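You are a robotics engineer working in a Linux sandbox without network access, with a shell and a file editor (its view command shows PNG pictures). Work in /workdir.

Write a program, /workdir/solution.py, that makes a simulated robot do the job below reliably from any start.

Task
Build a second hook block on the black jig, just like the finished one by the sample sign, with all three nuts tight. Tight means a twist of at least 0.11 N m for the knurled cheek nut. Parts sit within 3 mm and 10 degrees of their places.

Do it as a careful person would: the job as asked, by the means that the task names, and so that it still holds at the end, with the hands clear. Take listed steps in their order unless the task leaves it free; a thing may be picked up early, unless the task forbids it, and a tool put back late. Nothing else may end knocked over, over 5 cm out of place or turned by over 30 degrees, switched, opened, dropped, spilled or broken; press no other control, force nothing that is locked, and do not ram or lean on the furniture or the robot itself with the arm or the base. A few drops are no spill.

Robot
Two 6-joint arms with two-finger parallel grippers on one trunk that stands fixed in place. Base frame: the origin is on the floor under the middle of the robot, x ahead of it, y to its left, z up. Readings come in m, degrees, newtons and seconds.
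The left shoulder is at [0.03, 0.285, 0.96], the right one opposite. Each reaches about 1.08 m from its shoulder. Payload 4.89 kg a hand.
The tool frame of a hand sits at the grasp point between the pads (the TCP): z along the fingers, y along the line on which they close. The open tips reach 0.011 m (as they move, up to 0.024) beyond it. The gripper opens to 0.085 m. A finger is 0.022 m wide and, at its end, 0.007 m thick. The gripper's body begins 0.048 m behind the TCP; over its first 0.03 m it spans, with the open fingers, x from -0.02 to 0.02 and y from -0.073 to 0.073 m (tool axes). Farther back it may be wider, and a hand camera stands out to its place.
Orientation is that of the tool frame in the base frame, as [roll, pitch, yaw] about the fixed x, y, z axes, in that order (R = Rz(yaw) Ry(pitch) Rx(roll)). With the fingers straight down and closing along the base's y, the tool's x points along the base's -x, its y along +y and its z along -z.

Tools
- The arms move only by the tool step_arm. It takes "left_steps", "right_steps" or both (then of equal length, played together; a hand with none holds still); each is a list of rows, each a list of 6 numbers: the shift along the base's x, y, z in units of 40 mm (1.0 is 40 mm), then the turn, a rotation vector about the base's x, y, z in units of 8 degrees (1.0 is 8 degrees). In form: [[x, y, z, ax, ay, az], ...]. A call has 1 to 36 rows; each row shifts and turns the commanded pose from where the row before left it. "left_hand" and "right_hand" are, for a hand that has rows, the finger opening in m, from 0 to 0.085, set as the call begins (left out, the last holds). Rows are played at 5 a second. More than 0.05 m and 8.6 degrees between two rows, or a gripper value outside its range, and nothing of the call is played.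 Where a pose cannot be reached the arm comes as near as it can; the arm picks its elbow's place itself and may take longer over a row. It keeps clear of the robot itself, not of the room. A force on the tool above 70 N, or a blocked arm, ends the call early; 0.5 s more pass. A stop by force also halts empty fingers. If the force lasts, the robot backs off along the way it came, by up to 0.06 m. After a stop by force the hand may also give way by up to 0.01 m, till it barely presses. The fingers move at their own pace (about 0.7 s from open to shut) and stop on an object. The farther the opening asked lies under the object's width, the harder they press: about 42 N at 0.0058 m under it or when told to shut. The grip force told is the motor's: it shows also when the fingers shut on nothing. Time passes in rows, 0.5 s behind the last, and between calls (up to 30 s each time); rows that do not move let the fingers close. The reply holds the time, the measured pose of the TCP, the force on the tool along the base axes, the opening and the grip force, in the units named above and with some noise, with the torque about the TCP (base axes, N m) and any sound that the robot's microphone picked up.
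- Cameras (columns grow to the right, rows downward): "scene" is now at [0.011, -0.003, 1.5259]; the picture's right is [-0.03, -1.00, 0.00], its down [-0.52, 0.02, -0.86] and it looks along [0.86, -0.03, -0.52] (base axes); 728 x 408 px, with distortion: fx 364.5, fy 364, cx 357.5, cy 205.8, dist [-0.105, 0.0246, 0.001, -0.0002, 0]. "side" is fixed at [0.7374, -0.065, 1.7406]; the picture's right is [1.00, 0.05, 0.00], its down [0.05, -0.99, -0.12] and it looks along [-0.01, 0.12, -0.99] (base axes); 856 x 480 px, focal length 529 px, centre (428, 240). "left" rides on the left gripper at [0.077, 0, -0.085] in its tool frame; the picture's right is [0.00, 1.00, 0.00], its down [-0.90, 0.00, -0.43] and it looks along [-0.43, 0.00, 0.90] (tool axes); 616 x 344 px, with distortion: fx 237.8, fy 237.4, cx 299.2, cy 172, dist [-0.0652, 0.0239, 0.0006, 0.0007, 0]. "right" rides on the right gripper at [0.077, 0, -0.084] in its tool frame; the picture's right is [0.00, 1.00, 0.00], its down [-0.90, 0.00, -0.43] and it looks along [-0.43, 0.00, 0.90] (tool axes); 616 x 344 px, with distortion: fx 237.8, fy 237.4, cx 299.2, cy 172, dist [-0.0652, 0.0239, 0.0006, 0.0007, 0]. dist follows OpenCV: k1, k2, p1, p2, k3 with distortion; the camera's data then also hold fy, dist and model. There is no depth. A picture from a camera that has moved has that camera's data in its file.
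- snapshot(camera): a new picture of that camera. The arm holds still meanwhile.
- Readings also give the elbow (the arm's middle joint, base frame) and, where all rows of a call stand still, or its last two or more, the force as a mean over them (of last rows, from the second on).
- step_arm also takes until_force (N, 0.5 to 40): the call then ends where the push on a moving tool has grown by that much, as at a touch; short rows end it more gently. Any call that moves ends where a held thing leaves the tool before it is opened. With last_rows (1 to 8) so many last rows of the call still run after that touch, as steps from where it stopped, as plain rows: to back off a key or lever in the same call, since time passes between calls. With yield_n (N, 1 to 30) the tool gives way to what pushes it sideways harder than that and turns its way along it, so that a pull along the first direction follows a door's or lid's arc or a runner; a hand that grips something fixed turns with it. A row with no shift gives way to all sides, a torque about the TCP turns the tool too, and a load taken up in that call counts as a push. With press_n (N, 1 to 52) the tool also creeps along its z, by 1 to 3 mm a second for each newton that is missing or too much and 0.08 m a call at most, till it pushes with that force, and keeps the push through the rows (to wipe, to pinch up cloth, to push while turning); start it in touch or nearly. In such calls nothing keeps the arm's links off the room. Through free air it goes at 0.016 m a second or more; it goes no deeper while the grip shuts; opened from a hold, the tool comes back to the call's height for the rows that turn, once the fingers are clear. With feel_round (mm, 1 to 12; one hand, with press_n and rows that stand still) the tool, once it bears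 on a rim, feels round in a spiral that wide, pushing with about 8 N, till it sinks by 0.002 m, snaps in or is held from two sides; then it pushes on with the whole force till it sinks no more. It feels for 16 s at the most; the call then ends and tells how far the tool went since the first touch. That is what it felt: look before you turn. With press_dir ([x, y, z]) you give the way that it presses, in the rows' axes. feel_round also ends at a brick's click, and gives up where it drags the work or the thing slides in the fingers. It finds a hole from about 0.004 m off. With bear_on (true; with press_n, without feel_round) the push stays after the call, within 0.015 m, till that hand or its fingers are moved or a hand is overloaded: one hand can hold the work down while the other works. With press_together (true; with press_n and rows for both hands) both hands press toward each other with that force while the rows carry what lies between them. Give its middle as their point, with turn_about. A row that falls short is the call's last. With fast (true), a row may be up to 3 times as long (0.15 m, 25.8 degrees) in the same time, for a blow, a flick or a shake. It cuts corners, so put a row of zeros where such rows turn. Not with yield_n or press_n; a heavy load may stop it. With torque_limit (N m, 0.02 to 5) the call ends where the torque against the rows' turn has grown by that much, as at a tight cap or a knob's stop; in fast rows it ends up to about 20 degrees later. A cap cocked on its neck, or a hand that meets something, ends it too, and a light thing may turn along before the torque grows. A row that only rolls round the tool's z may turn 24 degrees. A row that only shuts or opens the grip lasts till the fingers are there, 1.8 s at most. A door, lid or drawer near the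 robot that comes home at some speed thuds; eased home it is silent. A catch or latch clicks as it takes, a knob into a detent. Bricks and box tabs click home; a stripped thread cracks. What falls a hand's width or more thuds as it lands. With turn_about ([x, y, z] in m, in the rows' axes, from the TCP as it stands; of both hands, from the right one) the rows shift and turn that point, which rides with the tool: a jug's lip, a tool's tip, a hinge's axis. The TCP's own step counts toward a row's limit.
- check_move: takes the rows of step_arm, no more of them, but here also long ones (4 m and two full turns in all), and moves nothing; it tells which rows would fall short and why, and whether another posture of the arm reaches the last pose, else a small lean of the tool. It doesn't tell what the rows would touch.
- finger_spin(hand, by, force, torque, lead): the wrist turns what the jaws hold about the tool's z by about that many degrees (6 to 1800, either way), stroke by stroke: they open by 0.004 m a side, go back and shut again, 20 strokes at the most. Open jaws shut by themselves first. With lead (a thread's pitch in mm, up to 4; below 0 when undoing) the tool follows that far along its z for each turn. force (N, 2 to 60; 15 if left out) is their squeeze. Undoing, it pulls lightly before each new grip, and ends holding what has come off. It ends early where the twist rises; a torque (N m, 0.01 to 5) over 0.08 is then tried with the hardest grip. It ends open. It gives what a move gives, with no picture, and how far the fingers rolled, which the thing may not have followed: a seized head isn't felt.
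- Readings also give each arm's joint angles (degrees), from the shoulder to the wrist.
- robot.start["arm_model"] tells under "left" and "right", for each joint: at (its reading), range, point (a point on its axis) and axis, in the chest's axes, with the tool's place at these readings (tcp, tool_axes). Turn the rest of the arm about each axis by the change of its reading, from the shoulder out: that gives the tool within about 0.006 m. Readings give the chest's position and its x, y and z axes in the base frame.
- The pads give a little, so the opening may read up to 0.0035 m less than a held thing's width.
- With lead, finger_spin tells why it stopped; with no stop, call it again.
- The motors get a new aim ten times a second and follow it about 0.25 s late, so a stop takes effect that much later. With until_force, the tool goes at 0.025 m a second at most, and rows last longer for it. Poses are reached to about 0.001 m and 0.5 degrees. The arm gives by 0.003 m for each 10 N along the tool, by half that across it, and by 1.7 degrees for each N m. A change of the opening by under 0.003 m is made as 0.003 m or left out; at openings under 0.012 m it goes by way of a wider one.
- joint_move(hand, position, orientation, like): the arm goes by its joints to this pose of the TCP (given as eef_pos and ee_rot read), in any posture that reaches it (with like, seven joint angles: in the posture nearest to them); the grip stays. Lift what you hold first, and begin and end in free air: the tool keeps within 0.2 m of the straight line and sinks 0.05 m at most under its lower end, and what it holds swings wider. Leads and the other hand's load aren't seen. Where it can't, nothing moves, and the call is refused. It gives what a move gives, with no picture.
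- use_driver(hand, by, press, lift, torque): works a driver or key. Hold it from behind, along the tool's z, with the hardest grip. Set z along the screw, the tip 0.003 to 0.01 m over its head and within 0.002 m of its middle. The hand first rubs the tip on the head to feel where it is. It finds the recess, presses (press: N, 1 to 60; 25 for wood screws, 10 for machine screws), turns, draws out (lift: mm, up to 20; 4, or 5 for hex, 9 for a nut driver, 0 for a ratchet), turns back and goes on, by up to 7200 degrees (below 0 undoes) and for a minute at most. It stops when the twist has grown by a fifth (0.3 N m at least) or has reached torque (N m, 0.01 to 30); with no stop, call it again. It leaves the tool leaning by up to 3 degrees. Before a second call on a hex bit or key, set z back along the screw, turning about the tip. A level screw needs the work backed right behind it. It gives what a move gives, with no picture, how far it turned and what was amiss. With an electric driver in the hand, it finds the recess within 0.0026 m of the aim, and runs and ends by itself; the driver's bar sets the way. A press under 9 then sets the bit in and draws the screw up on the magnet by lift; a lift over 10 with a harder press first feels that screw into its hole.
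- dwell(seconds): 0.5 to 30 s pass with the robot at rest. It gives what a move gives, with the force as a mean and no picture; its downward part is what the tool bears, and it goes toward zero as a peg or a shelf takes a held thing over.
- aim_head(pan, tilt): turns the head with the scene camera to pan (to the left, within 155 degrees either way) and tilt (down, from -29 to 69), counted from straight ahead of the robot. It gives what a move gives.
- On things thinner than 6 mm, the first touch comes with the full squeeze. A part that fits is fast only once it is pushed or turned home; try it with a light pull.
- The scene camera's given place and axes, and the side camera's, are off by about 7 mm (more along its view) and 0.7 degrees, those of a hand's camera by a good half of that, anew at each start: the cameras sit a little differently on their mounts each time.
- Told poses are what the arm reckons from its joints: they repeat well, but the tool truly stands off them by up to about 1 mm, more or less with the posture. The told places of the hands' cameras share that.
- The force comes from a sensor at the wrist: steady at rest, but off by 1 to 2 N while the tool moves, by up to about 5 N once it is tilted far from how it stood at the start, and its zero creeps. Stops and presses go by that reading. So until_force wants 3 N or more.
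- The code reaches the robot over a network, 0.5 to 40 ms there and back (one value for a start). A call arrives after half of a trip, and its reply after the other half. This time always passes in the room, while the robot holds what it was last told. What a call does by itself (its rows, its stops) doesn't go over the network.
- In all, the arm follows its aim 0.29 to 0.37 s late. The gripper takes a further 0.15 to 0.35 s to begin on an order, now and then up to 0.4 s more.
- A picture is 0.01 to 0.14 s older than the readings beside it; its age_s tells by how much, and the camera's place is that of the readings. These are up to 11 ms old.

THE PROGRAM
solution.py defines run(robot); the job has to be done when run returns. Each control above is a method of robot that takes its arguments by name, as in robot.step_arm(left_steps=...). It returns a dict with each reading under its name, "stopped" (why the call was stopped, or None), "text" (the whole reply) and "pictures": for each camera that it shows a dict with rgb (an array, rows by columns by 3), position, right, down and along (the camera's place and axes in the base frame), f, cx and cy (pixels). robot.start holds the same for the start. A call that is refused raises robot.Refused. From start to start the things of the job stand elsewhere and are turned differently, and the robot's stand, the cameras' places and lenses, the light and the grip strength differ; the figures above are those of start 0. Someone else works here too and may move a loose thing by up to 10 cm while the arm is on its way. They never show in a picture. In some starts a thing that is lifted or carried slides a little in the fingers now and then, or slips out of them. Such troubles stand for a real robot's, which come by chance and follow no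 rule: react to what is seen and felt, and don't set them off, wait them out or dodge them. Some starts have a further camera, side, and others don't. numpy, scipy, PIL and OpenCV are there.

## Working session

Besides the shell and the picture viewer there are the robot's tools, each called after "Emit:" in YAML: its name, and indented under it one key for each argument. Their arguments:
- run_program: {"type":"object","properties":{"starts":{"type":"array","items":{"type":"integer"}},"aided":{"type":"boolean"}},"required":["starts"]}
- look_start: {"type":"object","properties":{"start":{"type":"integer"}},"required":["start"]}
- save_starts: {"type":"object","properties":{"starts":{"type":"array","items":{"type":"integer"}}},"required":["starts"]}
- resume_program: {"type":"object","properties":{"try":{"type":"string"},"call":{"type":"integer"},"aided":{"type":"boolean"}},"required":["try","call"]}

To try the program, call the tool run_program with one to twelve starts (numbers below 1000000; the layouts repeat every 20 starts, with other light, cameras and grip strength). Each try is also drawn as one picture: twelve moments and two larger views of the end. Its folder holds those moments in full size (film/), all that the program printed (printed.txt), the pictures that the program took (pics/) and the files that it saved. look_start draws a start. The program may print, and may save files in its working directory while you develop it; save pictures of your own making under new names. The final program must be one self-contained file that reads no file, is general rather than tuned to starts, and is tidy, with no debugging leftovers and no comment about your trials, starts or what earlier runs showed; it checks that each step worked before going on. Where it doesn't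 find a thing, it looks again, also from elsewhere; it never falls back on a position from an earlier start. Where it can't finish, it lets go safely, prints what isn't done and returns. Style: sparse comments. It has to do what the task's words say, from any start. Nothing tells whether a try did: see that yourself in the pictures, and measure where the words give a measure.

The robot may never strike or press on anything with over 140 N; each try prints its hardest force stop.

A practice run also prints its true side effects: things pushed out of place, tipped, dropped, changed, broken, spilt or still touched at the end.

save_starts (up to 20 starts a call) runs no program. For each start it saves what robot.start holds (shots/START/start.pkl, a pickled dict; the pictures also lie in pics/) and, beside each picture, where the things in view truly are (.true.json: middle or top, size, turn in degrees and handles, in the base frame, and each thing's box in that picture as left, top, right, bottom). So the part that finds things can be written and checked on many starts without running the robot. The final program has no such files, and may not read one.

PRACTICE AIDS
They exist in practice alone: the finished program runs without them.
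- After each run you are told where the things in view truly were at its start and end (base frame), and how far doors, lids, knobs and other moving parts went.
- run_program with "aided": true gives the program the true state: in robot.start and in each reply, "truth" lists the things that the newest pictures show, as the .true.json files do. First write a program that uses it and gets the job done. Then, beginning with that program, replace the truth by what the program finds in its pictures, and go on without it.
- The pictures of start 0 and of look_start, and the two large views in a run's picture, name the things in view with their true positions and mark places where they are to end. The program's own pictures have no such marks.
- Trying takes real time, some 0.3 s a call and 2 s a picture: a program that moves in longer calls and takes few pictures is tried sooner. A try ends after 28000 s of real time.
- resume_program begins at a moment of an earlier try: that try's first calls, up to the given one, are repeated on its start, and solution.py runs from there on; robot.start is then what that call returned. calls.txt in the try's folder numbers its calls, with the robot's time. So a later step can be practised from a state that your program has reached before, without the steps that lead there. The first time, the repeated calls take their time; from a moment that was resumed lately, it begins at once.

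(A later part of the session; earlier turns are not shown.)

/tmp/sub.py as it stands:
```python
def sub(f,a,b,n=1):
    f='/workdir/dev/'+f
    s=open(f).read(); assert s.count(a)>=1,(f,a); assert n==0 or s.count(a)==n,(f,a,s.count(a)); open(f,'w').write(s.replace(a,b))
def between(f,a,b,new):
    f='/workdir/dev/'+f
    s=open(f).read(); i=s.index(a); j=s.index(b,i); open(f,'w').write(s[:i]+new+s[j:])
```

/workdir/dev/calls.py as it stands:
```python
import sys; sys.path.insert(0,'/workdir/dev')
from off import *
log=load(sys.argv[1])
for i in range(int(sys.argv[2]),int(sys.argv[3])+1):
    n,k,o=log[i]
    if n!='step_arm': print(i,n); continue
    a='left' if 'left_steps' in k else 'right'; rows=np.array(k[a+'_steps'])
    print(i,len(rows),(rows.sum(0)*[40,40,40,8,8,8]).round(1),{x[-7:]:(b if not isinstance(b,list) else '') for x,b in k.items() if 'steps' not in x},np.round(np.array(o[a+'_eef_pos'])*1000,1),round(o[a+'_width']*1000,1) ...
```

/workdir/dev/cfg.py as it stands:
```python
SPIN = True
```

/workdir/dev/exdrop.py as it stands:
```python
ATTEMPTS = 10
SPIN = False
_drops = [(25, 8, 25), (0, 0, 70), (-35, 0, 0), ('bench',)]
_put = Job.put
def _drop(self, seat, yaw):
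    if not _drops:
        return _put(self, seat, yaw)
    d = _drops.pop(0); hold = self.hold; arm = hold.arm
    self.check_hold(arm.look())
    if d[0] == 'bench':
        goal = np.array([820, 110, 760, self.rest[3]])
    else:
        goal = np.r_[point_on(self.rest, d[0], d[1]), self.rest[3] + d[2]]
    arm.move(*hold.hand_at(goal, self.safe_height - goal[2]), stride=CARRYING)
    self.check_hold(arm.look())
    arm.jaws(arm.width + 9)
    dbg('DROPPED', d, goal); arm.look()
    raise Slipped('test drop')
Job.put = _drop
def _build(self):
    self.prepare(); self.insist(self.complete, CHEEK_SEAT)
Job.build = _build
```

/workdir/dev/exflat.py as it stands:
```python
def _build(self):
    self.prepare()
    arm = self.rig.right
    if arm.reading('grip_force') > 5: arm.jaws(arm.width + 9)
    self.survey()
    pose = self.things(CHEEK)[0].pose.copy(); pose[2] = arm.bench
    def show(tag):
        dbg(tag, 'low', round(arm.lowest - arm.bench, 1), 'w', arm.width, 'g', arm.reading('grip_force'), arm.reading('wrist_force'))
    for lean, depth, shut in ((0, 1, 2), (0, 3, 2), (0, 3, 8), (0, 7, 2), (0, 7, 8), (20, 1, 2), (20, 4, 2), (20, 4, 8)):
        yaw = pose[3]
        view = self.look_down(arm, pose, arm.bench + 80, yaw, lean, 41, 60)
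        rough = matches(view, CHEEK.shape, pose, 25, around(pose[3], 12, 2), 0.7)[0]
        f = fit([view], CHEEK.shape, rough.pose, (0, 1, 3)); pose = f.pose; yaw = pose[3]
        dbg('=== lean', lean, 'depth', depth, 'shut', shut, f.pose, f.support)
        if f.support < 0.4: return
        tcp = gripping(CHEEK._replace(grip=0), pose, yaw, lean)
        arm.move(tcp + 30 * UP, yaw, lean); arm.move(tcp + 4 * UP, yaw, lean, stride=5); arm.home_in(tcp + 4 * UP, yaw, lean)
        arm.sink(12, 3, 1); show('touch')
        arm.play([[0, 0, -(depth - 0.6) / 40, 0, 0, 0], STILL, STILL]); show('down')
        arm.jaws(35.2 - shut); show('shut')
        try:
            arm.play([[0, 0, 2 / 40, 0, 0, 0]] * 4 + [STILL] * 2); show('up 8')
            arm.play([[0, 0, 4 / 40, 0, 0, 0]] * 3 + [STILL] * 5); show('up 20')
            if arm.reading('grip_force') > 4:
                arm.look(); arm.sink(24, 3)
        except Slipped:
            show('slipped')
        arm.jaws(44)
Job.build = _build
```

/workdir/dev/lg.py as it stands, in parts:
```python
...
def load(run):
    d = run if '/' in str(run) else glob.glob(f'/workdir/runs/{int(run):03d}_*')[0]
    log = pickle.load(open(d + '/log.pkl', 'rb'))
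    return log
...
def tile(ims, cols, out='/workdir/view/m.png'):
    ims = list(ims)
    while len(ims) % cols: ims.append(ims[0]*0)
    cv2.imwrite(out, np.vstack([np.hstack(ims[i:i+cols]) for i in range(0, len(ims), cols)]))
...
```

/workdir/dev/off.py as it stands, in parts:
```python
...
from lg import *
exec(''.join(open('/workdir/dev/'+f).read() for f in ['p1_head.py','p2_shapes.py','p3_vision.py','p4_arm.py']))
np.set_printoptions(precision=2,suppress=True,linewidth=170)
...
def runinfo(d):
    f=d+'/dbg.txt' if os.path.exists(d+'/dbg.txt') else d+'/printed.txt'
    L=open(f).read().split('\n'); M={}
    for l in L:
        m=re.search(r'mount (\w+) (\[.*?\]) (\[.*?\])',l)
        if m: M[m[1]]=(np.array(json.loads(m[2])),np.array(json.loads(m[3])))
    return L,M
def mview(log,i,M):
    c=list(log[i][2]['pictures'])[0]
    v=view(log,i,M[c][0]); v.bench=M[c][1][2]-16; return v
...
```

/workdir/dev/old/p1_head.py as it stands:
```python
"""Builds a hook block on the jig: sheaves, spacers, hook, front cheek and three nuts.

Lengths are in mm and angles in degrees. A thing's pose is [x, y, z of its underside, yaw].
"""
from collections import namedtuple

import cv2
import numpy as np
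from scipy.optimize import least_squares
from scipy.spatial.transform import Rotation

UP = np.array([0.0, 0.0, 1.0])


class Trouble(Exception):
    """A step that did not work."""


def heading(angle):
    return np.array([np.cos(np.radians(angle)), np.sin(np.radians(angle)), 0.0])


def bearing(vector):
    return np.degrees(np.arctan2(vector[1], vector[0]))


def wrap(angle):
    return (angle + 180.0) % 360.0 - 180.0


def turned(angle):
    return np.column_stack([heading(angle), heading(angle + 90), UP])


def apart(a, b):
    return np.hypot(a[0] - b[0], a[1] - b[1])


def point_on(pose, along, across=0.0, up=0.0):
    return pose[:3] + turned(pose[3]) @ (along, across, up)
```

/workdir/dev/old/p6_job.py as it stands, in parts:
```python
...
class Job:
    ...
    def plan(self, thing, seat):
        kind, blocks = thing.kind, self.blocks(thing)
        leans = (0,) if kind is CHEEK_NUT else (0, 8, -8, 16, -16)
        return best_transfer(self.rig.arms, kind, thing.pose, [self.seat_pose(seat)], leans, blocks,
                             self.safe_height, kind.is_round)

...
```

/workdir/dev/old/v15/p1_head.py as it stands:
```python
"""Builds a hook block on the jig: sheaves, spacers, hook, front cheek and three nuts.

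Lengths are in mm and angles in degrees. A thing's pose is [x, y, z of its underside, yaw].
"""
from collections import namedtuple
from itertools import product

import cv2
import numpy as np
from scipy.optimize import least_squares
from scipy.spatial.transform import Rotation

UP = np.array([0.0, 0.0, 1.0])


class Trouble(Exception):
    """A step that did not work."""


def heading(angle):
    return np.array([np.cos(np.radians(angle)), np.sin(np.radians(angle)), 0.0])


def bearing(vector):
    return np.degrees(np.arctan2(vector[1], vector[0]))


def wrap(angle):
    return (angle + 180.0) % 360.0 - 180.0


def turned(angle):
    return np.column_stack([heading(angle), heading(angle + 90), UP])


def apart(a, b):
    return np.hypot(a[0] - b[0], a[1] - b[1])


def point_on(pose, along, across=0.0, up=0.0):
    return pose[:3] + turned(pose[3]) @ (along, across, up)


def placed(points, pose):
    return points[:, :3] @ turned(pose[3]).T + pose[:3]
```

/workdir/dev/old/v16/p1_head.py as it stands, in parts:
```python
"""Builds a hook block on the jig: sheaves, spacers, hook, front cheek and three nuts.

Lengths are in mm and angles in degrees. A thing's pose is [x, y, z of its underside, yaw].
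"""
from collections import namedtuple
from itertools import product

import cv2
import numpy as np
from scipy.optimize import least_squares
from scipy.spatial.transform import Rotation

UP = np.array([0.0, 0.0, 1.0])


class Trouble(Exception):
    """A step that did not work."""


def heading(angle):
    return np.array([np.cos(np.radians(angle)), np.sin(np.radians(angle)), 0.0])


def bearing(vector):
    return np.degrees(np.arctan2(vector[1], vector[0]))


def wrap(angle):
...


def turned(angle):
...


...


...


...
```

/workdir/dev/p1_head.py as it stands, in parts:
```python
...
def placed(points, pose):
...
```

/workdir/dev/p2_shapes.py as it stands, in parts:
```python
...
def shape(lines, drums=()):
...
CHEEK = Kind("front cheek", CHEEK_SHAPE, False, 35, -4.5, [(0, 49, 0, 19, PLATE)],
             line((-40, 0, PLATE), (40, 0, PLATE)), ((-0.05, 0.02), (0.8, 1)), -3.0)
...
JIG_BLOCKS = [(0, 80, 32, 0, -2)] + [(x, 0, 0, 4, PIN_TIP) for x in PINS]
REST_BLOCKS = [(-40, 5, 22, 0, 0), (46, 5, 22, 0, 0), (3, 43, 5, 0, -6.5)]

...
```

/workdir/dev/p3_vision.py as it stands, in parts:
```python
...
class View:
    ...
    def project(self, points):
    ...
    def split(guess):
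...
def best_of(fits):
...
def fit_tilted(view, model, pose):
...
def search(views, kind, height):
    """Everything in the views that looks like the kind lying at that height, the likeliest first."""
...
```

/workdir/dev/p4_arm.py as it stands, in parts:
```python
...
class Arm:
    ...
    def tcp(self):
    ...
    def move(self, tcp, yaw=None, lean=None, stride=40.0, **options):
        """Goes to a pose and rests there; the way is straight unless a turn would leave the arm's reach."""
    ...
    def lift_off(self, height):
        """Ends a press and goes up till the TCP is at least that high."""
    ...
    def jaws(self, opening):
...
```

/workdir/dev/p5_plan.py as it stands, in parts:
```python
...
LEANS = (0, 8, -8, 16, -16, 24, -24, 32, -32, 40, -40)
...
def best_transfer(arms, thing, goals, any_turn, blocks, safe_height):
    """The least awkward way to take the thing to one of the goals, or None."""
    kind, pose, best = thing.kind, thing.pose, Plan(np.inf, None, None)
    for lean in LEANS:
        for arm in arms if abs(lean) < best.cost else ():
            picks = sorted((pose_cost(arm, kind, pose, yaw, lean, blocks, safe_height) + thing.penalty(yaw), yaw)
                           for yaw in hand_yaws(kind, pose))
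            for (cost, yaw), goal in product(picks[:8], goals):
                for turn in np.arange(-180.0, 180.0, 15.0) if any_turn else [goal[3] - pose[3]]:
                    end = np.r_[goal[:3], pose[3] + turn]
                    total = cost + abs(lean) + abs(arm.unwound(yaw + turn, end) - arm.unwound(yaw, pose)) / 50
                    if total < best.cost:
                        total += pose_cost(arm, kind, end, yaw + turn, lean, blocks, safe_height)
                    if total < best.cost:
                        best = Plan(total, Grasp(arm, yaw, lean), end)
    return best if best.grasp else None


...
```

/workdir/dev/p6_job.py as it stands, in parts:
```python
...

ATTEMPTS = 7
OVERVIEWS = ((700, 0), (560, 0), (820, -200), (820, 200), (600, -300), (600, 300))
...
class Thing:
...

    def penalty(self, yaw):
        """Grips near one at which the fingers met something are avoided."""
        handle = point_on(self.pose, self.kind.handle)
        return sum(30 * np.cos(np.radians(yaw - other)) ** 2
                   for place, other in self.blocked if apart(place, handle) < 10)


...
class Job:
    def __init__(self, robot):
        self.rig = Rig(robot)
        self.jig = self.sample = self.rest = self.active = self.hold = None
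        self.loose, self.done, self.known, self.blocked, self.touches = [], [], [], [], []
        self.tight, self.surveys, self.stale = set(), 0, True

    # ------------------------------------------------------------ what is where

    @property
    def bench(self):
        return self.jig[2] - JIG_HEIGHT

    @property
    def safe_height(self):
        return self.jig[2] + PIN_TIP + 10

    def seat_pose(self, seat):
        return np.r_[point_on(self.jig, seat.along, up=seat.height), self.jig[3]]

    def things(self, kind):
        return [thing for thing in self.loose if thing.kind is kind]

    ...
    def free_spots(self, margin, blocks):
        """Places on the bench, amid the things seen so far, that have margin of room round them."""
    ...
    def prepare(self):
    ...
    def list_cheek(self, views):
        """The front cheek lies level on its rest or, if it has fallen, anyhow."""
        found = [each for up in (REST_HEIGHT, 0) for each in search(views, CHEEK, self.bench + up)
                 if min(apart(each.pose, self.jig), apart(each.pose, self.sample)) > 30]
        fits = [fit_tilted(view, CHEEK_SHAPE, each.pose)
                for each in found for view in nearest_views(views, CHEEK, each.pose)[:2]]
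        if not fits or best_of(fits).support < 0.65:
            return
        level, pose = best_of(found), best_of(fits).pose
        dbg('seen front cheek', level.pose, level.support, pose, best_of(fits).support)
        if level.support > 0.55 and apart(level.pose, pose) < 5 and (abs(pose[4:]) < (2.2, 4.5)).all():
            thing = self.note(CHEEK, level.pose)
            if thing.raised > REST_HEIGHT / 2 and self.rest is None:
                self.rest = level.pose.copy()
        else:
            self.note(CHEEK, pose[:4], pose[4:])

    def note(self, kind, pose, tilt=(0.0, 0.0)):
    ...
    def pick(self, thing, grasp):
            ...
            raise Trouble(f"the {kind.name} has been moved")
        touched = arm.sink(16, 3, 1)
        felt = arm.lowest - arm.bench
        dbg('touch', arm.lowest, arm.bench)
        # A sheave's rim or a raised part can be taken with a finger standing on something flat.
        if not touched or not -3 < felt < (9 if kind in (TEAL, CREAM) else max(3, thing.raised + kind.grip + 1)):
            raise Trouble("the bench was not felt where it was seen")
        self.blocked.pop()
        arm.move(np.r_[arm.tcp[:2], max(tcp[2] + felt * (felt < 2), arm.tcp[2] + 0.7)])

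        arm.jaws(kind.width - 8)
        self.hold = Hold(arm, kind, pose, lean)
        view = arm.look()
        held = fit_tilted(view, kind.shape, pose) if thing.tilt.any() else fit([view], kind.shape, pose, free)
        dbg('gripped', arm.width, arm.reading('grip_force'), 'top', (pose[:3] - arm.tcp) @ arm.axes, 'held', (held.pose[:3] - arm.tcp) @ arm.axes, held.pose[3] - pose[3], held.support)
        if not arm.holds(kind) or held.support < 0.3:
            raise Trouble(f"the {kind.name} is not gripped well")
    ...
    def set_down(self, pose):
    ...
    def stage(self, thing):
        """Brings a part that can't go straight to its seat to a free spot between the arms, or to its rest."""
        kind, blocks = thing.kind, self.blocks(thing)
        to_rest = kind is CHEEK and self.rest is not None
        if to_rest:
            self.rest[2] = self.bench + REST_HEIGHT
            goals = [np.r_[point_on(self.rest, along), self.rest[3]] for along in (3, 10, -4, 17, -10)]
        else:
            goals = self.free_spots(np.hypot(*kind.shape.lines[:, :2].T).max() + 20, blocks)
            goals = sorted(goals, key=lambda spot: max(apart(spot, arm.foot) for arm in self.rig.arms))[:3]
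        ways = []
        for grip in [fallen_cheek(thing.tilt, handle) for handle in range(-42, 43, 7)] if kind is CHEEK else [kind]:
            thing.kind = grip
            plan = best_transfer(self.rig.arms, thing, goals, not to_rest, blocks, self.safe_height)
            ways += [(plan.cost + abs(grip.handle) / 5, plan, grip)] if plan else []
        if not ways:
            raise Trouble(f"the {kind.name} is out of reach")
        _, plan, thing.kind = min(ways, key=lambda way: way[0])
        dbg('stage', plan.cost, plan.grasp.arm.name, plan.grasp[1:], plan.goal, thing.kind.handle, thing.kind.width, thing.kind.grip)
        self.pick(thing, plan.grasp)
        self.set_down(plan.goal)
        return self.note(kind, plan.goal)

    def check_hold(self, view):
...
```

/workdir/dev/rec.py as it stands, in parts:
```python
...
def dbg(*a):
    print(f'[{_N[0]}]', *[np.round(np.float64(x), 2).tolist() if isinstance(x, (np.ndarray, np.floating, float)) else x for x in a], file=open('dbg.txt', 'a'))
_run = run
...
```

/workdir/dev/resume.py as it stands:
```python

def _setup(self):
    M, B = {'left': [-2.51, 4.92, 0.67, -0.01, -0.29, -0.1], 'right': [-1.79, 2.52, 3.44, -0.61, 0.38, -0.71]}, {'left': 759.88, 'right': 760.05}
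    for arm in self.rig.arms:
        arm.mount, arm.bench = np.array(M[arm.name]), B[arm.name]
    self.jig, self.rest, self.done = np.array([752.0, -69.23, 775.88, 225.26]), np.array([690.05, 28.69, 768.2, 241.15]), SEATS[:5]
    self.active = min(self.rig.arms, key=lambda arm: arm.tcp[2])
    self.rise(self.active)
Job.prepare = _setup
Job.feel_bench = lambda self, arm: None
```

```bash
cd /workdir/dev; python3 calls.py ../runs/022_start76 24 28 | cut -c1-200; python3 - <<'E'
import sys; sys.path.insert(0,'/tmp')
from sub import *
sub('exflat.py','''        arm.jaws(35.2 - shut); show('shut')
        try:
''','''        try:
            arm.jaws(35.2 - shut); show('shut')
''')
sub('exflat.py',"        arm.jaws(44)\n","        with suppress(Slipped): arm.jaws(44)\n        arm.lift_off(arm.bench + 40)\n")
E
./build.sh p5_plan.py p6_job.py cfg.py resume.py exflat.py
```

```text
24 13 [  0.   0. -12.   0.   0.   0.] {'l_force': 3} [764.3  62.4 782.4] 41.6 0.2 [-0.4, 0.5, 0.8] -0.01 stopped in row 9 (right hand): the force on the to
25 3 [ 0.   0.  -0.4  0.   0.   0. ] {} [764.4  62.4 782.4] 41.6 0.1 [-0.6, 0.2, 0.4] 0.0 
26 2 [0. 0. 0. 0. 0. 0.] {'ht_hand': 0.0332} [764.3  62.7 785.3] 32.8 0.1 [-0.6, 0.3, -0.1] -0.01 stopped in row 1 (right hand): the held thing left
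27 6 [ 0.   0.  60.1  0.   0.   0. ] {} [764.6  62.8 846.1] 32.8 0.1 [-0.1, 0.2, -0.2] -0.01 
28 17 [-334.6 -442.8  173.9    0.     0.2  -60. ] {} [ 429.7 -379.2 1019.2] 32.8 0.0 [-0.5, 0.6, -0.2] -0.01 
```

Emit:
resume_program:
  try: "021_start76"
  call: 330

```text
start 76: the program ran to its end; ended at 810 s after 119 calls; force stops 0; side effects: none; picture: runs/023_start76/film.png
truly, at the start (base frame, m): small cream sheave middle [0.88, 0.007, 0.772], turned 48.0 degrees; large teal sheave middle [0.95, 0.089, 0.772], turned -82.0 degrees; hook spacer middle [0.626, -0.044, 0.764], turned -3.0 degrees; red hook middle [0.828, 0.188, 0.764], turned 51.0 degrees; hook spacer middle [0.832, 0.1, 0.764], turned 176.0 degrees; front cheek middle [0.69, 0.03, 0.77], turned -119.0 degrees; knurled cheek nut middle [0.612, -0.1, 0.765], turned 54.0 degrees; knurled cheek nut middle [0.579, -0.07, 0.765], turned -146.0 degrees; knurled cheek nut middle [0.523, -0.132, 0.765], turned -35.0 degrees; kitchen scale middle [0.697, -0.392, 0.769], turned -135.0 degrees; kitchen scale tare button middle [0.597, -0.371, 0.779], slid to -0.0 (shut 0.0, open 0.002); broken mainspring middle [0.709, -0.254, 0.764], turned -135.0 degrees; zero button middle [0.817, -0.244, 0.783], slid to -0.0 (shut 0.0, open 0.003); sample sign middle [0.615, -0.269, 0.773], turned -135.0 degrees; hand tachometer middle [0.834, -0.233, 0.772], turned 33.0 degrees; cheek rest middle [0.688, 0.026, 0.764], turned -119.0 degrees
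truly, at the end (base frame, m): small cream sheave middle [0.786, -0.035, 0.788], turned 62.0 degrees; large teal sheave middle [0.753, -0.067, 0.788], turned -52.0 degrees; hook spacer middle [0.716, -0.105, 0.78], turned -1.0 degrees; red hook middle [0.701, -0.12, 0.787], turned -135.0 degrees; hook spacer middle [0.715, -0.106, 0.797], turned -140.0 degrees; front cheek middle [0.757, 0.064, 0.761], turned -117.0 degrees; knurled cheek nut middle [0.612, -0.1, 0.765], turned 54.0 degrees; knurled cheek nut middle [0.579, -0.071, 0.765], turned -146.0 degrees; knurled cheek nut middle [0.523, -0.132, 0.765], turned -35.0 degrees; kitchen scale tare button middle [0.597, -0.371, 0.779], slid to -0.0 (shut 0.0, open 0.002); finished hook block middle [0.563, -0.222, 0.779], turned -135.0 degrees; sample sign middle [0.615, -0.269, 0.773], turned -135.0 degrees; kitchen scale middle [0.697, -0.392, 0.769], turned -135.0 degrees; broken mainspring middle [0.709, -0.254, 0.764], turned -135.0 degrees; cheek rest middle [0.605, -0.054, 0.77], turned -116.0 degrees
truly, parts that move: kitchen scale tare button slides from 0 (shut) to 2 (open) mm: -0 at the start, -0 to -0 on the way, -0 at the end; zero button slides from 0 (shut) to 3 (open) mm: -0 at the start, -0 to -0 on the way, -0 at the end; tachometer spindle turns from 0 (shut) to 360 (open) degrees: -0 at the start, -0 to -0 on the way, -0 at the end
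The hook block is built and its three nuts are tight.
cpu 11.8
```

```bash
cd /workdir; grep -v "seen nut" runs/023_start76/dbg.txt | cut -c1-150
```

```text
[18] seen front cheek [762.17, 58.67, 759.88, 239.44] 0.85 [762.23, 58.7, 760.17, 239.83, 0.37, 1.45] 0.88
[21] === lean 0 depth 1 shut 2 [762.49, 59.65, 760.05, 239.73] 0.79
[24] touch low 0.0 w 41.2 g 0.0 [-0.3, 0.2, 0.3]
[25] down low 0.0 w 41.2 g 0.0 [-0.3, 0.0, 0.3]
[26] shut low 1.3 w 33.2 g 0.1 [-0.2, 0.3, 5.2]
[27] up 8 low 6.5 w 33.2 g 0.0 [-0.2, 0.6, -0.4]
[28] up 20 low 18.6 w 33.2 g 0.0 [-0.4, 0.5, -0.4]
[33] === lean 0 depth 3 shut 2 [757.81, 61.98, 760.05, 239.98] 0.79
[37] touch low -0.3 w 41.2 g 0.0 [-0.4, 0.4, 1.1]
[38] down low -0.2 w 41.2 g 0.5 [-1.1, -0.3, 4.3]
[39] slipped low 1.6 w 33.6 g 0.0 [-0.6, 0.5, -0.1]
[44] === lean 0 depth 3 shut 8 [755.67, 63.91, 760.05, 240.58] 0.73
[47] touch low 0.2 w 40.8 g 0.1 [-0.6, 0.4, 0.7]
[48] down low 0.1 w 40.8 g 0.2 [-1.7, -0.1, 4.1]
[49] shut low 1.4 w 27.6 g 0.4 [-0.4, -0.2, 9.5]
[50] up 8 low 3.7 w 26.8 g 0.0 [-0.4, 0.6, -0.3]
[51] up 20 low 15.3 w 26.8 g 0.1 [-0.2, 0.4, -0.3]
[56] === lean 0 depth 7 shut 2 [756.8, 63.88, 760.05, 241.98] 0.78
[59] touch low 0.1 w 40.8 g 0.1 [-0.3, 0.6, 0.9]
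[60] down low -0.1 w 41.6 g 2.0 [-4.3, -2.2, 10.4]
[61] slipped low 1.6 w 29.2 g 0.2 [-1.1, -0.8, 4.4]
[67] === lean 0 depth 7 shut 8 [757.45, 63.64, 760.05, 242.94] 0.79
[71] touch low 0.0 w 41.2 g 0.0 [-0.5, 0.2, 0.7]
[72] down low 0.0 w 41.6 g 1.7 [-2.6, -2.1, 10.6]
[73] slipped low 1.8 w 27.2 g 0.0 [-0.5, 0.0, 1.0]
[78] === lean 20 depth 1 shut 2 [757.63, 63.89, 760.05, 243.2] 0.77
[83] touch low -0.4 w 41.2 g 0.1 [0.6, 0.6, 2.0]
[84] down low -0.4 w 41.2 g 0.0 [0.3, 0.6, 1.5]
[85] shut low -0.5 w 34.0 g 1.8 [1.2, 0.3, 3.6]
[86] up 8 low 6.0 w 34.0 g 2.1 [0.3, 0.7, 0.7]
[87] up 20 low 18.2 w 34.0 g 1.9 [0.3, 0.8, 0.5]
[92] === lean 20 depth 4 shut 2 [757.4, 64.5, 760.05, 243.22] 0.76
[95] touch low -0.4 w 40.8 g 0.0 [0.1, 0.5, 2.3]
[96] down low -0.4 w 41.2 g 0.2 [-0.6, 0.1, 7.2]
[97] shut low -0.6 w 34.0 g 6.2 [-1.5, 0.1, 8.8]
[98] up 8 low 2.6 w 34.0 g 6.6 [0.1, 0.6, 0.6]
[99] up 20 low 15.3 w 34.0 g 6.6 [0.6, 0.7, 0.5]
[106] === lean 20 depth 4 shut 8 [757.53, 63.79, 760.05, 243.22] 0.78
[109] touch low -0.2 w 40.8 g 0.1 [0.5, 0.5, 2.4]
[110] down low -0.2 w 40.8 g 0.2 [-0.5, 0.2, 7.0]
[111] shut low -0.9 w 34.0 g 19.0 [-2.4, -0.1, 10.2]
[112] up 8 low 2.8 w 34.0 g 19.3 [0.4, 0.7, 0.9]
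[113] up 20 low 14.9 w 34.0 g 18.8 [0.2, 0.8, 0.3]
```

```bash
cd /workdir; python3 - <<'E'
import sys; sys.path.insert(0,'/workdir/dev')
from off import *
d='/workdir/runs/023_start76'; log=load(d); L,M=runinfo('/workdir/runs/019_start76')
ims=[]
for i in (100,114):
    v=mview(log,i,M)
    p=np.array([757.5,63.9,760+15.5,243.2]); f=fit_tilted(v,CHEEK.shape,p); print(i,f.pose,f.support,v.tcp)
    im=v.rgb.astype(np.uint8)[:,:,::-1].copy()
    for q in v.project(placed(CHEEK.shape.lines[::2],f.pose)): cv2.circle(im,tuple(int(round(x)) for x in q),0,(0,255,0),-1)
    ims.append(cv2.resize(im[:,100:500],None,fx=1.8,fy=1.8,interpolation=cv2.INTER_CUBIC))
tile(ims,2)
E
```

```text
100 [757.27  64.06 776.64 243.31  -0.12   0.15] 0.7306947337153057 [759.1  67.3 801.4]
114 [757.15  63.68 776.09 243.24  -0.18   0.2 ] 0.7057822554519302 [758.3  65.9 801. ]
```

View /workdir/view/m.png

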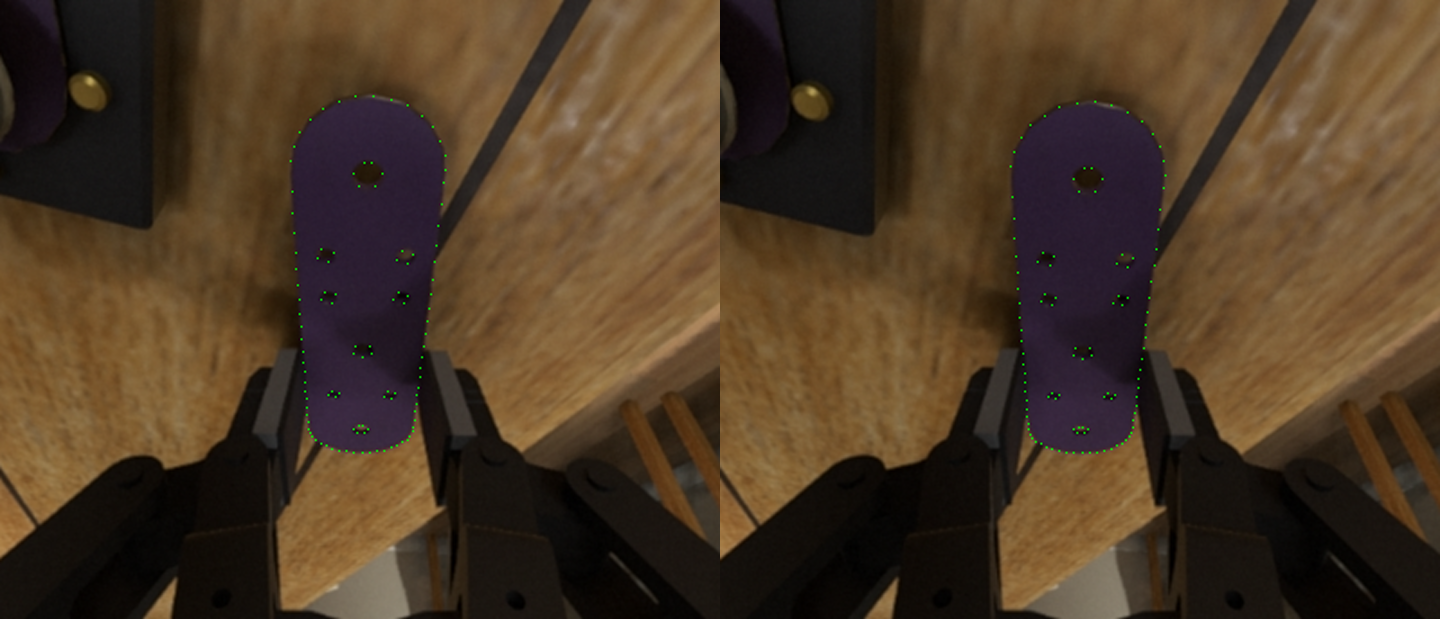

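```bash
cd /workdir/dev; python3 - <<'E'
import sys; sys.path.insert(0,'/tmp')
from sub import *
sub('p6_job.py','''    def penalty(self, yaw):''','''    @property
    def is_low(self):
        """So low an edge is only caught by the corners of leaning fingers that stand on the bench."""
        return self.raised + self.kind.grip < -1

    def penalty(self, yaw):''')
sub('p5_plan.py','''    for lean in LEANS:
        for arm in arms if''','''    for lean in [lean for lean in LEANS if abs(lean) >= 20 or not thing.is_low]:
        for arm in arms if''')
sub('p6_job.py','''        arm.move(np.r_[arm.tcp[:2], max(tcp[2] + felt''','''        if not thing.is_low:
            arm.move(np.r_[arm.tcp[:2], max(tcp[2] + felt''')
sub('p6_job.py','''        to_rest = kind is CHEEK and self.rest is not None
''','''        to_rest = kind is CHEEK and self.rest is not None and not self.relaid
''')
sub('p6_job.py','self.free_spots(np.hypot(*kind.shape.lines[:, :2].T).max() + 20, blocks)','self.free_spots(min(np.hypot(*kind.shape.lines[:, :2].T).max() + 20, 72), blocks)')
sub('p6_job.py','''        self.set_down(plan.goal)
''','''        self.set_down(plan.goal)
        self.relaid = to_rest
''')
sub('p6_job.py','self.tight, self.surveys, self.stale = set(), 0, True','self.tight, self.surveys, self.stale, self.relaid = set(), 0, True, False')
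sub('exdrop.py','ATTEMPTS = 10','ATTEMPTS = 12')
sub('exdrop.py',"_drops = [(25, 8, 25), (0, 0, 70), (-35, 0, 0), ('bench',)]","_drops = [(10, 22, 0), (25, 8, 25), (0, 0, 70), (-45, 0, 0), ('bench',)]")
sub('exdrop.py',"    self.prepare(); self.insist","    self.known += [(880, 7), (950, 89), (828, 188), (832, 100), (626, -44)]\n    self.prepare(); self.insist")
E
sed -n '/    def stage/,/    def check_hold/p' p6_job.py; ./build.sh p5_plan.py p6_job.py cfg.py resume.py exdrop.py
```

```text
    def stage(self, thing):
        """Brings a part that can't go straight to its seat to a free spot between the arms, or to its rest."""
        kind, blocks = thing.kind, self.blocks(thing)
        to_rest = kind is CHEEK and self.rest is not None and not self.relaid
        if to_rest:
            self.rest[2] = self.bench + REST_HEIGHT
            goals = [np.r_[point_on(self.rest, along), self.rest[3]] for along in (3, 10, -4, 17, -10)]
        else:
            goals = self.free_spots(min(np.hypot(*kind.shape.lines[:, :2].T).max() + 20, 72), blocks)
            goals = sorted(goals, key=lambda spot: max(apart(spot, arm.foot) for arm in self.rig.arms))[:3]
        ways = []
        for grip in [fallen_cheek(thing.tilt, handle) for handle in range(-42, 43, 7)] if kind is CHEEK else [kind]:
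            thing.kind = grip
            plan = best_transfer(self.rig.arms, thing, goals, not to_rest, blocks, self.safe_height)
            ways += [(plan.cost + abs(grip.handle) / 5, plan, grip)] if plan else []
        if not ways:
            raise Trouble(f"the {kind.name} is out of reach")
        _, plan, thing.kind = min(ways, key=lambda way: way[0])
        dbg('stage', plan.cost, plan.grasp.arm.name, plan.grasp[1:], plan.goal, thing.kind.handle, thing.kind.width, thing.kind.grip)
        self.pick(thing, plan.grasp)
        self.set_down(plan.goal)
        self.relaid = to_rest
        return self.note(kind, plan.goal)

    def check_hold(self, view):
```

```bash
cd /workdir/dev; python3 - <<'E'
import sys; sys.path.insert(0,'/tmp')
from sub import *
sub('p6_job.py','''        self.relaid = to_rest
''','')
sub('p6_job.py','        to_rest = kind is CHEEK and self.rest is not None and not self.relaid\n','''        # The rest may have been shifted, so it gets only every other turn.
        to_rest = self.relaid = kind is CHEEK and self.rest is not None and not self.relaid
''')
E
./build.sh p5_plan.py p6_job.py cfg.py resume.py exdrop.py
```

```text
(no output)
```

Emit:
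resume_program:
  try: "019_start76"
  call: 168

```text
start 76: the program ran to its end; ended at 1113 s after 424 calls; force stops 0; side effects: none; picture: runs/024_start76/film.png
truly, at the start (base frame, m): small cream sheave middle [0.88, 0.007, 0.772], turned 48.0 degrees; large teal sheave middle [0.95, 0.089, 0.772], turned -82.0 degrees; hook spacer middle [0.626, -0.044, 0.764], turned -3.0 degrees; red hook middle [0.828, 0.188, 0.764], turned 51.0 degrees; hook spacer middle [0.832, 0.1, 0.764], turned 176.0 degrees; front cheek middle [0.69, 0.03, 0.77], turned -119.0 degrees; knurled cheek nut middle [0.612, -0.1, 0.765], turned 54.0 degrees; knurled cheek nut middle [0.579, -0.07, 0.765], turned -146.0 degrees; knurled cheek nut middle [0.523, -0.132, 0.765], turned -35.0 degrees; kitchen scale middle [0.697, -0.392, 0.769], turned -135.0 degrees; kitchen scale tare button middle [0.597, -0.371, 0.779], slid to -0.0 (shut 0.0, open 0.002); broken mainspring middle [0.709, -0.254, 0.764], turned -135.0 degrees; zero button middle [0.817, -0.244, 0.783], slid to -0.0 (shut 0.0, open 0.003); sample sign middle [0.615, -0.269, 0.773], turned -135.0 degrees; hand tachometer middle [0.834, -0.233, 0.772], turned 33.0 degrees; cheek rest middle [0.688, 0.026, 0.764], turned -119.0 degrees
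truly, at the end (base frame, m): small cream sheave middle [0.786, -0.035, 0.788], turned 62.0 degrees; large teal sheave middle [0.753, -0.067, 0.788], turned -52.0 degrees; red hook middle [0.701, -0.121, 0.787], turned -135.0 degrees; hook spacer middle [0.716, -0.106, 0.797], turned -140.0 degrees; front cheek middle [0.707, 0.074, 0.77], turned -120.0 degrees; knurled cheek nut middle [0.612, -0.1, 0.765], turned 54.0 degrees; knurled cheek nut middle [0.579, -0.07, 0.765], turned -146.0 degrees; knurled cheek nut middle [0.523, -0.132, 0.765], turned -35.0 degrees; kitchen scale tare button middle [0.597, -0.371, 0.779], slid to -0.0 (shut 0.0, open 0.002); finished hook block middle [0.563, -0.222, 0.779], turned -135.0 degrees; sample sign middle [0.615, -0.269, 0.773], turned -135.0 degrees; kitchen scale middle [0.697, -0.392, 0.769], turned -135.0 degrees; broken mainspring middle [0.709, -0.254, 0.764], turned -135.0 degrees
truly, parts that move: kitchen scale tare button slides from 0 (shut) to 2 (open) mm: -0 at the start, -0 to -0 on the way, -0 at the end; zero button slides from 0 (shut) to 3 (open) mm: -0 at the start, -0 to -0 on the way, -0 at the end; tachometer spindle turns from 0 (shut) to 360 (open) degrees: -0 at the start, -0 to -0 on the way, -0 at the end; tachometer pointer turns from 0 (shut) to 270 (open) degrees: 0 at the start, 0 to 0 on the way, 0 at the end
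[50] test drop
[78] a part slipped from the fingers
[132] test drop
[155] the front cheek is not where it was seen
[184] the bench was not felt where it was seen
[211] the bench was not felt where it was seen
[265] test drop
[292] the front cheek has been moved
[317] something is in the hand's way
[343] something is in the hand's way
[371] the front cheek has been moved
[422] test drop
Not finished: test drop; front cheek not fitted; middle nut not fitted; wide end nut not fitted; hook end nut not fitted
cpu 160.9
```

```bash
cd /workdir; grep -v "seen nut\|\] jig\|\] close\|\] found" runs/024_start76/dbg.txt | sed 's/np.float64//' | cut -c1-170
```

```text
[17] seen front cheek [710.71, 34.18, 768.88, 204.42] 0.51 [710.21, 34.85, 767.68, 204.4, 0.84, -11.94] 0.89
[17] stage 6.39 right ((204.40089291292625), 0) [694.88, 37.45, 768.88, 241.15] 21 31.76 -8.17
[24] touch 759.9 760.05
[27] gripped 32.8 24.0 top [-20.65, -0.48, 16.04] held [-21.5, 0.65, 15.1] -0.51 0.71
[34] === plan front cheek 4.88 right ((241.15), 0) -15.89
[41] touch 759.84 760.05
[44] gripped 35.2 22.0 top [2.7, 0.75, 18.15] held [2.64, 0.6, 18.15] -0.18 0.69
[46] held 35.2 [0.56, -0.04, 0.0] 0.03 0.79
[48] held 35.2 [0.57, -0.2, -0.0] -0.07 0.75
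[49] DROPPED (10, 22, 0) [704.49, 9.32, 768.88, 241.15]
[50] !!! TROUBLE test drop [706.0, 11.0, 840.9] 44.4
[70] seen front cheek [708.73, -1.36, 760.05, 242.03] 0.51 [707.91, -4.4, 765.3, 241.74, 1.32, -16.81] 0.89
[70] stage 38.35 left ((241.73511285920887), -24) [786.09, 108.48, 760.05, 166.74] 35 30.0 -9.84
[77] touch 761.51 759.88
[78] !!! TROUBLE a part slipped from the fingers [692.6, -33.4, 787.7] 25.6
[100] seen front cheek [713.42, -6.53, 760.05, 239.84] 0.78 [714.3, -5.81, 762.22, 239.7, 0.9, 0.27] 0.86
[100] stage 38.22 right ((239.84246233394785), -24) [685.22, 19.93, 769.05, 241.15] 0 34.16 -4.5
[108] touch 759.64 760.05
[110] gripped 34.4 20.1 top [-8.02, 0.12, 24.49] held [-8.08, 0.09, 24.46] 0.58 0.66
[117] === plan front cheek 4.9 right ((241.15), 0) -15.55
[123] touch 759.98 760.05
[126] gripped 35.2 22.0 top [2.65, 0.15, 18.55] held [2.09, 0.43, 18.55] 0.09 0.62
[128] held 35.2 [0.32, -0.37, -0.0] 0.0 0.79
[130] held 35.2 [0.25, -0.09, 0.0] 0.11 0.77
[131] DROPPED (25, 8, 25) [684.99, 2.93, 769.05, 266.15]
[132] !!! TROUBLE test drop [685.9, 5.8, 840.0] 44.4
[152] seen front cheek [703.31, -2.39, 760.05, 267.49] 0.74 [703.22, -1.63, 761.59, 267.54, 1.47, -0.85] 0.83
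[152] stage 32.07 right ((267.48941138431366), 24) [800.06, 94.62, 760.05, 207.49] -35 36.99 -4.5
[155] !!! TROUBLE the front cheek is not where it was seen [704.9, 25.3, 842.8] 51.2
[175] seen front cheek [703.52, -1.34, 760.05, 267.3] 0.72 [703.07, -0.91, 763.56, 267.67, 2.57, -2.48] 0.86
[175] stage 11.43 right ((267.6669805451266), 0) [681.85, 13.8, 769.05, 241.15] -35 36.96 -3.73
[184] touch 763.66 760.05
[184] !!! TROUBLE the bench was not felt where it was seen [705.0, 34.2, 784.5] 51.2
[205] seen front cheek [701.91, -1.91, 760.05, 268.48] 0.81 [702.91, -1.34, 761.98, 267.37, 1.82, -1.68] 0.86
[205] stage 63.76 left ((448.4793471097251), -24) [771.46, 122.51, 760.05, 343.48] -28 36.43 -4.5
[211] touch 763.2 759.88
[211] !!! TROUBLE the bench was not felt where it was seen [705.3, 25.9, 787.1] 51.2
[233] seen front cheek [703.46, -2.35, 760.05, 267.53] 0.73 [703.37, -1.34, 762.09, 267.62, 1.63, -1.09] 0.81
[233] stage 64.19 left ((267.5307976990394), -24) [681.85, 13.8, 769.05, 241.15] -42 37.56 -4.5
[240] touch 759.47 759.88
[242] gripped 37.6 24.5 top [29.27, -0.08, 41.02] held [29.2, -0.14, 40.99] 0.02 0.56
[249] === plan front cheek 4.91 right ((241.15), 0) -15.62
[256] touch 760.04 760.05
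[259] gripped 35.2 21.8 top [2.99, 0.55, 18.14] held [3.0, 0.49, 18.14] 0.02 0.64
[261] held 35.2 [0.1, -0.56, 0.0] -0.14 0.81
[263] held 35.2 [0.13, -0.32, 0.0] 0.11 0.69
[264] DROPPED (0, 0, 70) [690.05, 28.69, 769.05, 311.15]
[265] !!! TROUBLE test drop [689.1, 31.4, 840.4] 44.4
[285] seen front cheek [686.85, 28.09, 769.05, 311.27] 0.66 [690.09, 29.44, 764.01, 310.99, 0.29, -0.36] 0.87
[285] === plan front cheek 17.6 right ((311.2732797974488), 0) -85.75
[292] !!! TROUBLE the front cheek has been moved [689.3, 31.4, 791.8] 49.2
[313] seen front cheek [689.18, 26.49, 760.05, 311.05] 0.79 [689.72, 29.45, 763.87, 311.24, -0.34, 0.7] 0.89
[313] stage 38.06 left ((491.0505422941368), -24) [772.2, 122.5, 760.05, 296.05] 21 32.47 -4.5
[317] !!! TROUBLE something is in the hand's way [705.3, 14.3, 792.7] 46.8
[339] seen front cheek [687.83, 24.35, 760.05, 310.82] 0.73 [690.09, 29.29, 764.44, 310.79, 0.45, 0.96] 0.87
[339] stage 17.39 left ((490.7900257658109), 0) [694.88, 37.45, 769.05, 241.15] 35 31.33 -5.04
[343] !!! TROUBLE something is in the hand's way [713.5, 3.5, 790.5] 46.0
[365] seen front cheek [687.58, 27.53, 769.05, 311.37] 0.67 [689.78, 29.25, 764.35, 311.0, 0.21, -0.58] 0.86
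[365] === plan front cheek 17.34 right ((311.3653093939779), 0) -85.9
[371] !!! TROUBLE the front cheek has been moved [689.0, 31.6, 791.6] 49.2
[392] seen front cheek [687.73, 28.0, 760.05, 311.07] 0.78 [689.73, 29.25, 763.84, 311.31, -0.52, 0.6] 0.9
[392] stage 35.64 left ((491.0733642680537), -24) [786.4, 108.52, 760.05, 341.07] -42 37.56 -4.5
[399] touch 759.58 759.88
[401] gripped 37.6 24.4 top [-45.99, 0.47, 7.47] held [-46.14, 1.4, 7.4] 1.84 0.53
[408] === plan front cheek 32.12 left ((521.0733642680536), 24) -115.61
[414] touch 759.24 759.88
[416] gripped 34.4 19.5 top [6.43, 0.12, 25.17] held [6.02, -0.37, 25.35] -0.16 0.71
[418] held 34.4 [0.01, -0.1, -0.0] 0.04 0.72
[420] held 34.4 [-0.13, 0.55, 0.06] 0.14 0.72
[421] DROPPED (-45, 0, 0) [711.76, 68.1, 769.05, 241.15]
[422] !!! TROUBLE test drop [714.1, 72.2, 847.0] 43.6
```

```bash
cd /workdir/dev; python3 - <<'E'
import sys; sys.path.insert(0,'/tmp')
from sub import *
sub('p2_shapes.py','(3, 43, 5, 0, -6.5)]','(3, 43, 5, 0, -5.5)]')
between('p6_job.py','        if not fits or best_of(fits).support < 0.65:','            thing = self.note(CHEEK, level.pose)','''        if not fits or best_of(fits).support < 0.65:
            return
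        best, level = best_of(fits), best_of(found)
        pose = np.median([each.pose for each in fits if each.support > best.support - 0.08
                          and (abs(each.pose - best.pose) < 6).all()], axis=0)
        dbg('seen front cheek', level.pose, level.support, pose, best.support)
        slack = 5, 5, 9 if self.rest is None else 2.5, 5, 2.2, 4.5
        if level.support > 0.55 and (abs(pose - np.r_[level.pose, 0, 0]) < slack).all():
''')
sub('p6_job.py','ATTEMPTS = 7','ATTEMPTS = 10')
E
grep -n -B3 -A62 "=== plan front cheek" ../runs/019_start68/dbg.txt | grep -v "seen nut" | cut -c1-140 | head -64
```

```text
73-[149] over 0 0 [-3.24, -0.1, -22.47] 0.04
74-[150] sunk 1.2 [-0.49, 0.11, -1.15] [0.5, 0.3, 1.0]
75-[153] seated? upper spacer 0 [0.05, -2.3, 0.0, 0.0] 0.81 True
76:[153] === plan front cheek 6.72 right (np.float64(274.91181670947367), 0) -4.58
77-[156] found front cheek 0.71 [749.75, -2.91, 769.09, 275.43] 0.89 eye [18.71, -0.83, -155.47]
78-[160] close [0.02, 0.15, -0.0] 0.76
79-[161] touch 760.08 760.09
80-[164] gripped 35.2 21.1 top [3.44, -0.09, 18.31] held [3.19, 0.19, 18.31] -0.04 0.73
81-[167] held 35.2 [0.11, -0.4, -0.0] -0.24 0.8
82-[167] jig 0.46 [831.32, -16.29, 776.09, 270.48] 0.58
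83-[169] over 0 0 [-0.07, -0.49, -15.32] 0.07
84-[170] sunk 13.61 [0.07, -0.79, -13.61] [-0.8, 0.8, 1.2]
85-[173] over 1 0 [0.96, 0.33, -15.81] 0.07
86-[174] sunk 13.51 [0.75, 0.42, -13.51] [-0.8, 0.3, 1.2]
87-[176] over -1 0 [-1.24, 0.3, -15.12] 0.07
88-[177] sunk 13.71 [-1.14, 0.1, -13.72] [-1.0, 0.6, 0.8]
89-[179] over 0 1 [0.25, 1.22, -15.11] 0.07
90-[180] sunk 13.61 [-0.06, 1.41, -13.61] [-0.6, 0.5, 0.4]
91-[182] over 0 -1 [0.07, -0.68, -15.11] 0.07
92-[183] sunk 13.41 [-0.18, -0.99, -13.41] [-0.8, 0.3, 0.5]
93-[185] over 2 0 [2.06, 0.44, -15.0] 0.07
94-[186] sunk 12.61 [2.45, 0.15, -12.6] [-1.0, 0.2, -0.3]
95-[188] over -2 0 [-2.2, 0.29, -15.01] 0.07
96-[189] sunk 13.71 [-2.4, 0.48, -13.71] [-1.1, 0.3, 0.2]
97-[192] over 1 1 [0.85, 1.53, -16.21] 0.07
98-[193] sunk 11.91 [1.49, 1.03, -11.9] [-0.3, -1.0, 0.4]
99-[196] over 1 -1 [1.57, -0.86, -14.31] 0.07
100-[197] sunk 12.81 [1.61, -0.47, -12.8] [-1.0, -0.1, 0.6]
101-[198] !!! TROUBLE the front cheek does not go onto its pin [832.0, -14.3, 833.2] 34.8
102-[207] jig 0.6 [830.85, -15.64, 776.09, 270.48] 0.65
103-[224] seen front cheek [749.66, -1.16, 769.09, 275.56] 0.9
107:[224] === plan front cheek 6.93 right (np.float64(275.55687471547606), 0) -5.08
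108-[227] found front cheek 0.72 [750.17, 0.03, 769.09, 275.9] 0.89 eye [18.66, -0.05, -154.24]
109-[232] close [-0.24, 0.13, -0.0] 0.81
110-[233] touch 759.98 760.09
111-[236] gripped 35.2 21.6 top [2.97, 0.35, 18.51] held [2.83, -0.04, 18.5] -0.07 0.72
112-[239] held 35.2 [0.17, 0.03, 0.0] -0.17 0.79
113-[239] jig 0.46 [831.25, -14.89, 776.09, 270.7] 0.59
114-[241] over 0 0 [0.33, 0.27, -14.71] -0.25
115-[242] sunk 0.6 [0.28, -0.13, -0.6] [-0.3, 0.7, 0.9]
116-[245] seated? front cheek 0 [0.11, 0.02, 0.0, -0.16] 0.74 True
117-[247] jig 0.64 [831.1, -14.93, 776.09, 270.77] 0.54
118-[247] hook 0.88 -0.4 0.66
119-[247] === plan middle nut 11.1 right (np.float64(195.0), 0) 0.0
120-[249] found nut 0.83 [691.67, -174.09, 760.09, 0.0] 0.8 eye [7.99, -0.44, -170.77]
121-[252] close [-0.93, -0.01, 0.0] 0.67
122-[253] touch 759.86 760.09
123-[256] gripped 20.0 22.1 top [0.41, -0.49, 25.4] held [-0.42, -0.37, 25.41] 0.0 0.8
124-[257] !!! TROUBLE stopped in row 7 (right hand): the held thing left the tool; the commanded pose is now the measured one [691.7, -174.0
125-[260] jig 0.67 [831.41, -15.33, 776.09, 270.6] 0.7
129-[277] === plan middle nut 11.12 right (np.float64(195.0), 0) 0.0
130-[280] found nut 0.82 [691.98, -176.73, 760.09, 0.0] 0.78 eye [7.68, -0.53, -171.34]
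131-[284] close [-0.56, 0.03, -0.0] 0.7
132-[285] touch 760.04 760.09
133-[288] gripped 20.0 21.5 top [-0.21, -0.03, 25.51] held [-1.15, -0.25, 25.51] 0.0 0.78
134-[291] held 20.0 [0.05, 0.3, 0.01] 0.0 0.76
135-[291] jig 0.68 [831.43, -15.3, 776.09, 270.65] 0.7
136-[293] over 0 0 [-0.32, -0.24, -12.0] 0.1
137-[294] sunk 5.1 [0.45, 0.0, -5.1] [-0.5, 0.3, 0.1]
138-[297] seated? middle nut 0 [0.22, 0.32, 5.0, 0.0] 0.74 True
139-[297] === stroke middle nut right 0 358.96 38.96
140-[299] jig 0.66 [831.47, -15.33, 776.09, 270.65] 0.69
141-[305] nut top 5.37 [-0.75, -0.47, -3.59] [-0.3, 1.1, 0.6] 0.02
142-[307] zero after -0.03
```

```bash
cd /workdir; cat > dev/puts.py <<'E'
import sys,re,glob,collections
T=collections.defaultdict(list); tr=collections.Counter()
for d in sorted(sum([glob.glob(f'/workdir/runs/{a}*') for a in sys.argv[1:]],[])):
    name=None;n=0
    try: L=open(d+'/dbg.txt').read().split('\n')
    except: continue
    for l in L+['=== end']:
        if '===' in l or 'TROUBLE' in l:
            if name and n: T[name].append(str(n)+('!' if 'does not go' in l else ''))
            m=re.search(r'=== plan (\D+) \d',l); name=m and m[1].split()[-1]; n=0
        if '] over ' in l: n+=1
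        if m:=re.search(r'TROUBLE (.*?) \[',l): tr[m[1][:50]]+=1
for k,v in T.items(): print(k,dict(collections.Counter(v)))
for k,v in tr.most_common(): print(v,k)
E
python3 dev/puts.py 016 019 | head -30
```

```text
sheave {'1': 40}
spacer {'1': 39}
hook {'2': 2, '9': 1, '1': 17}
cheek {'1': 18, '9!': 1}
nut {'1': 38, '2': 9}
17 stopped in row 4 (left hand): the held thing left 
16 stopped in row 3 (right hand): the held thing left
15 the hook end nut does not get tight
11 stopped in row 3 (left hand): the held thing left 
10 the bench was not felt where it was seen
7 the arm fell short
4 stopped in row 4 (right hand): the held thing left
3 the front cheek was not found
2 the jig is not where it was seen
2 stopped in row 7 (right hand): the held thing left
2 stopped in row 1 (right hand): the held thing left
2 stopped in row 1 (left hand): the held thing left 
2 stopped in row 2 (left hand): the held thing left 
2 the front cheek is out of reach
1 the teal sheave is not where it was seen
1 the hook was not found
1 the nut has slid in the fingers
1 stopped in row 16 (right hand): the held thing lef
1 the teal sheave has been moved
1 the cream sheave has been moved
1 the spacer has slid in the fingers
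1 the front cheek does not go onto its pin
1 stopped in row 6 (left hand): the held thing left 
1 stopped in row 6 (right hand): the held thing left
1 the cream sheave is not where it was seen
```

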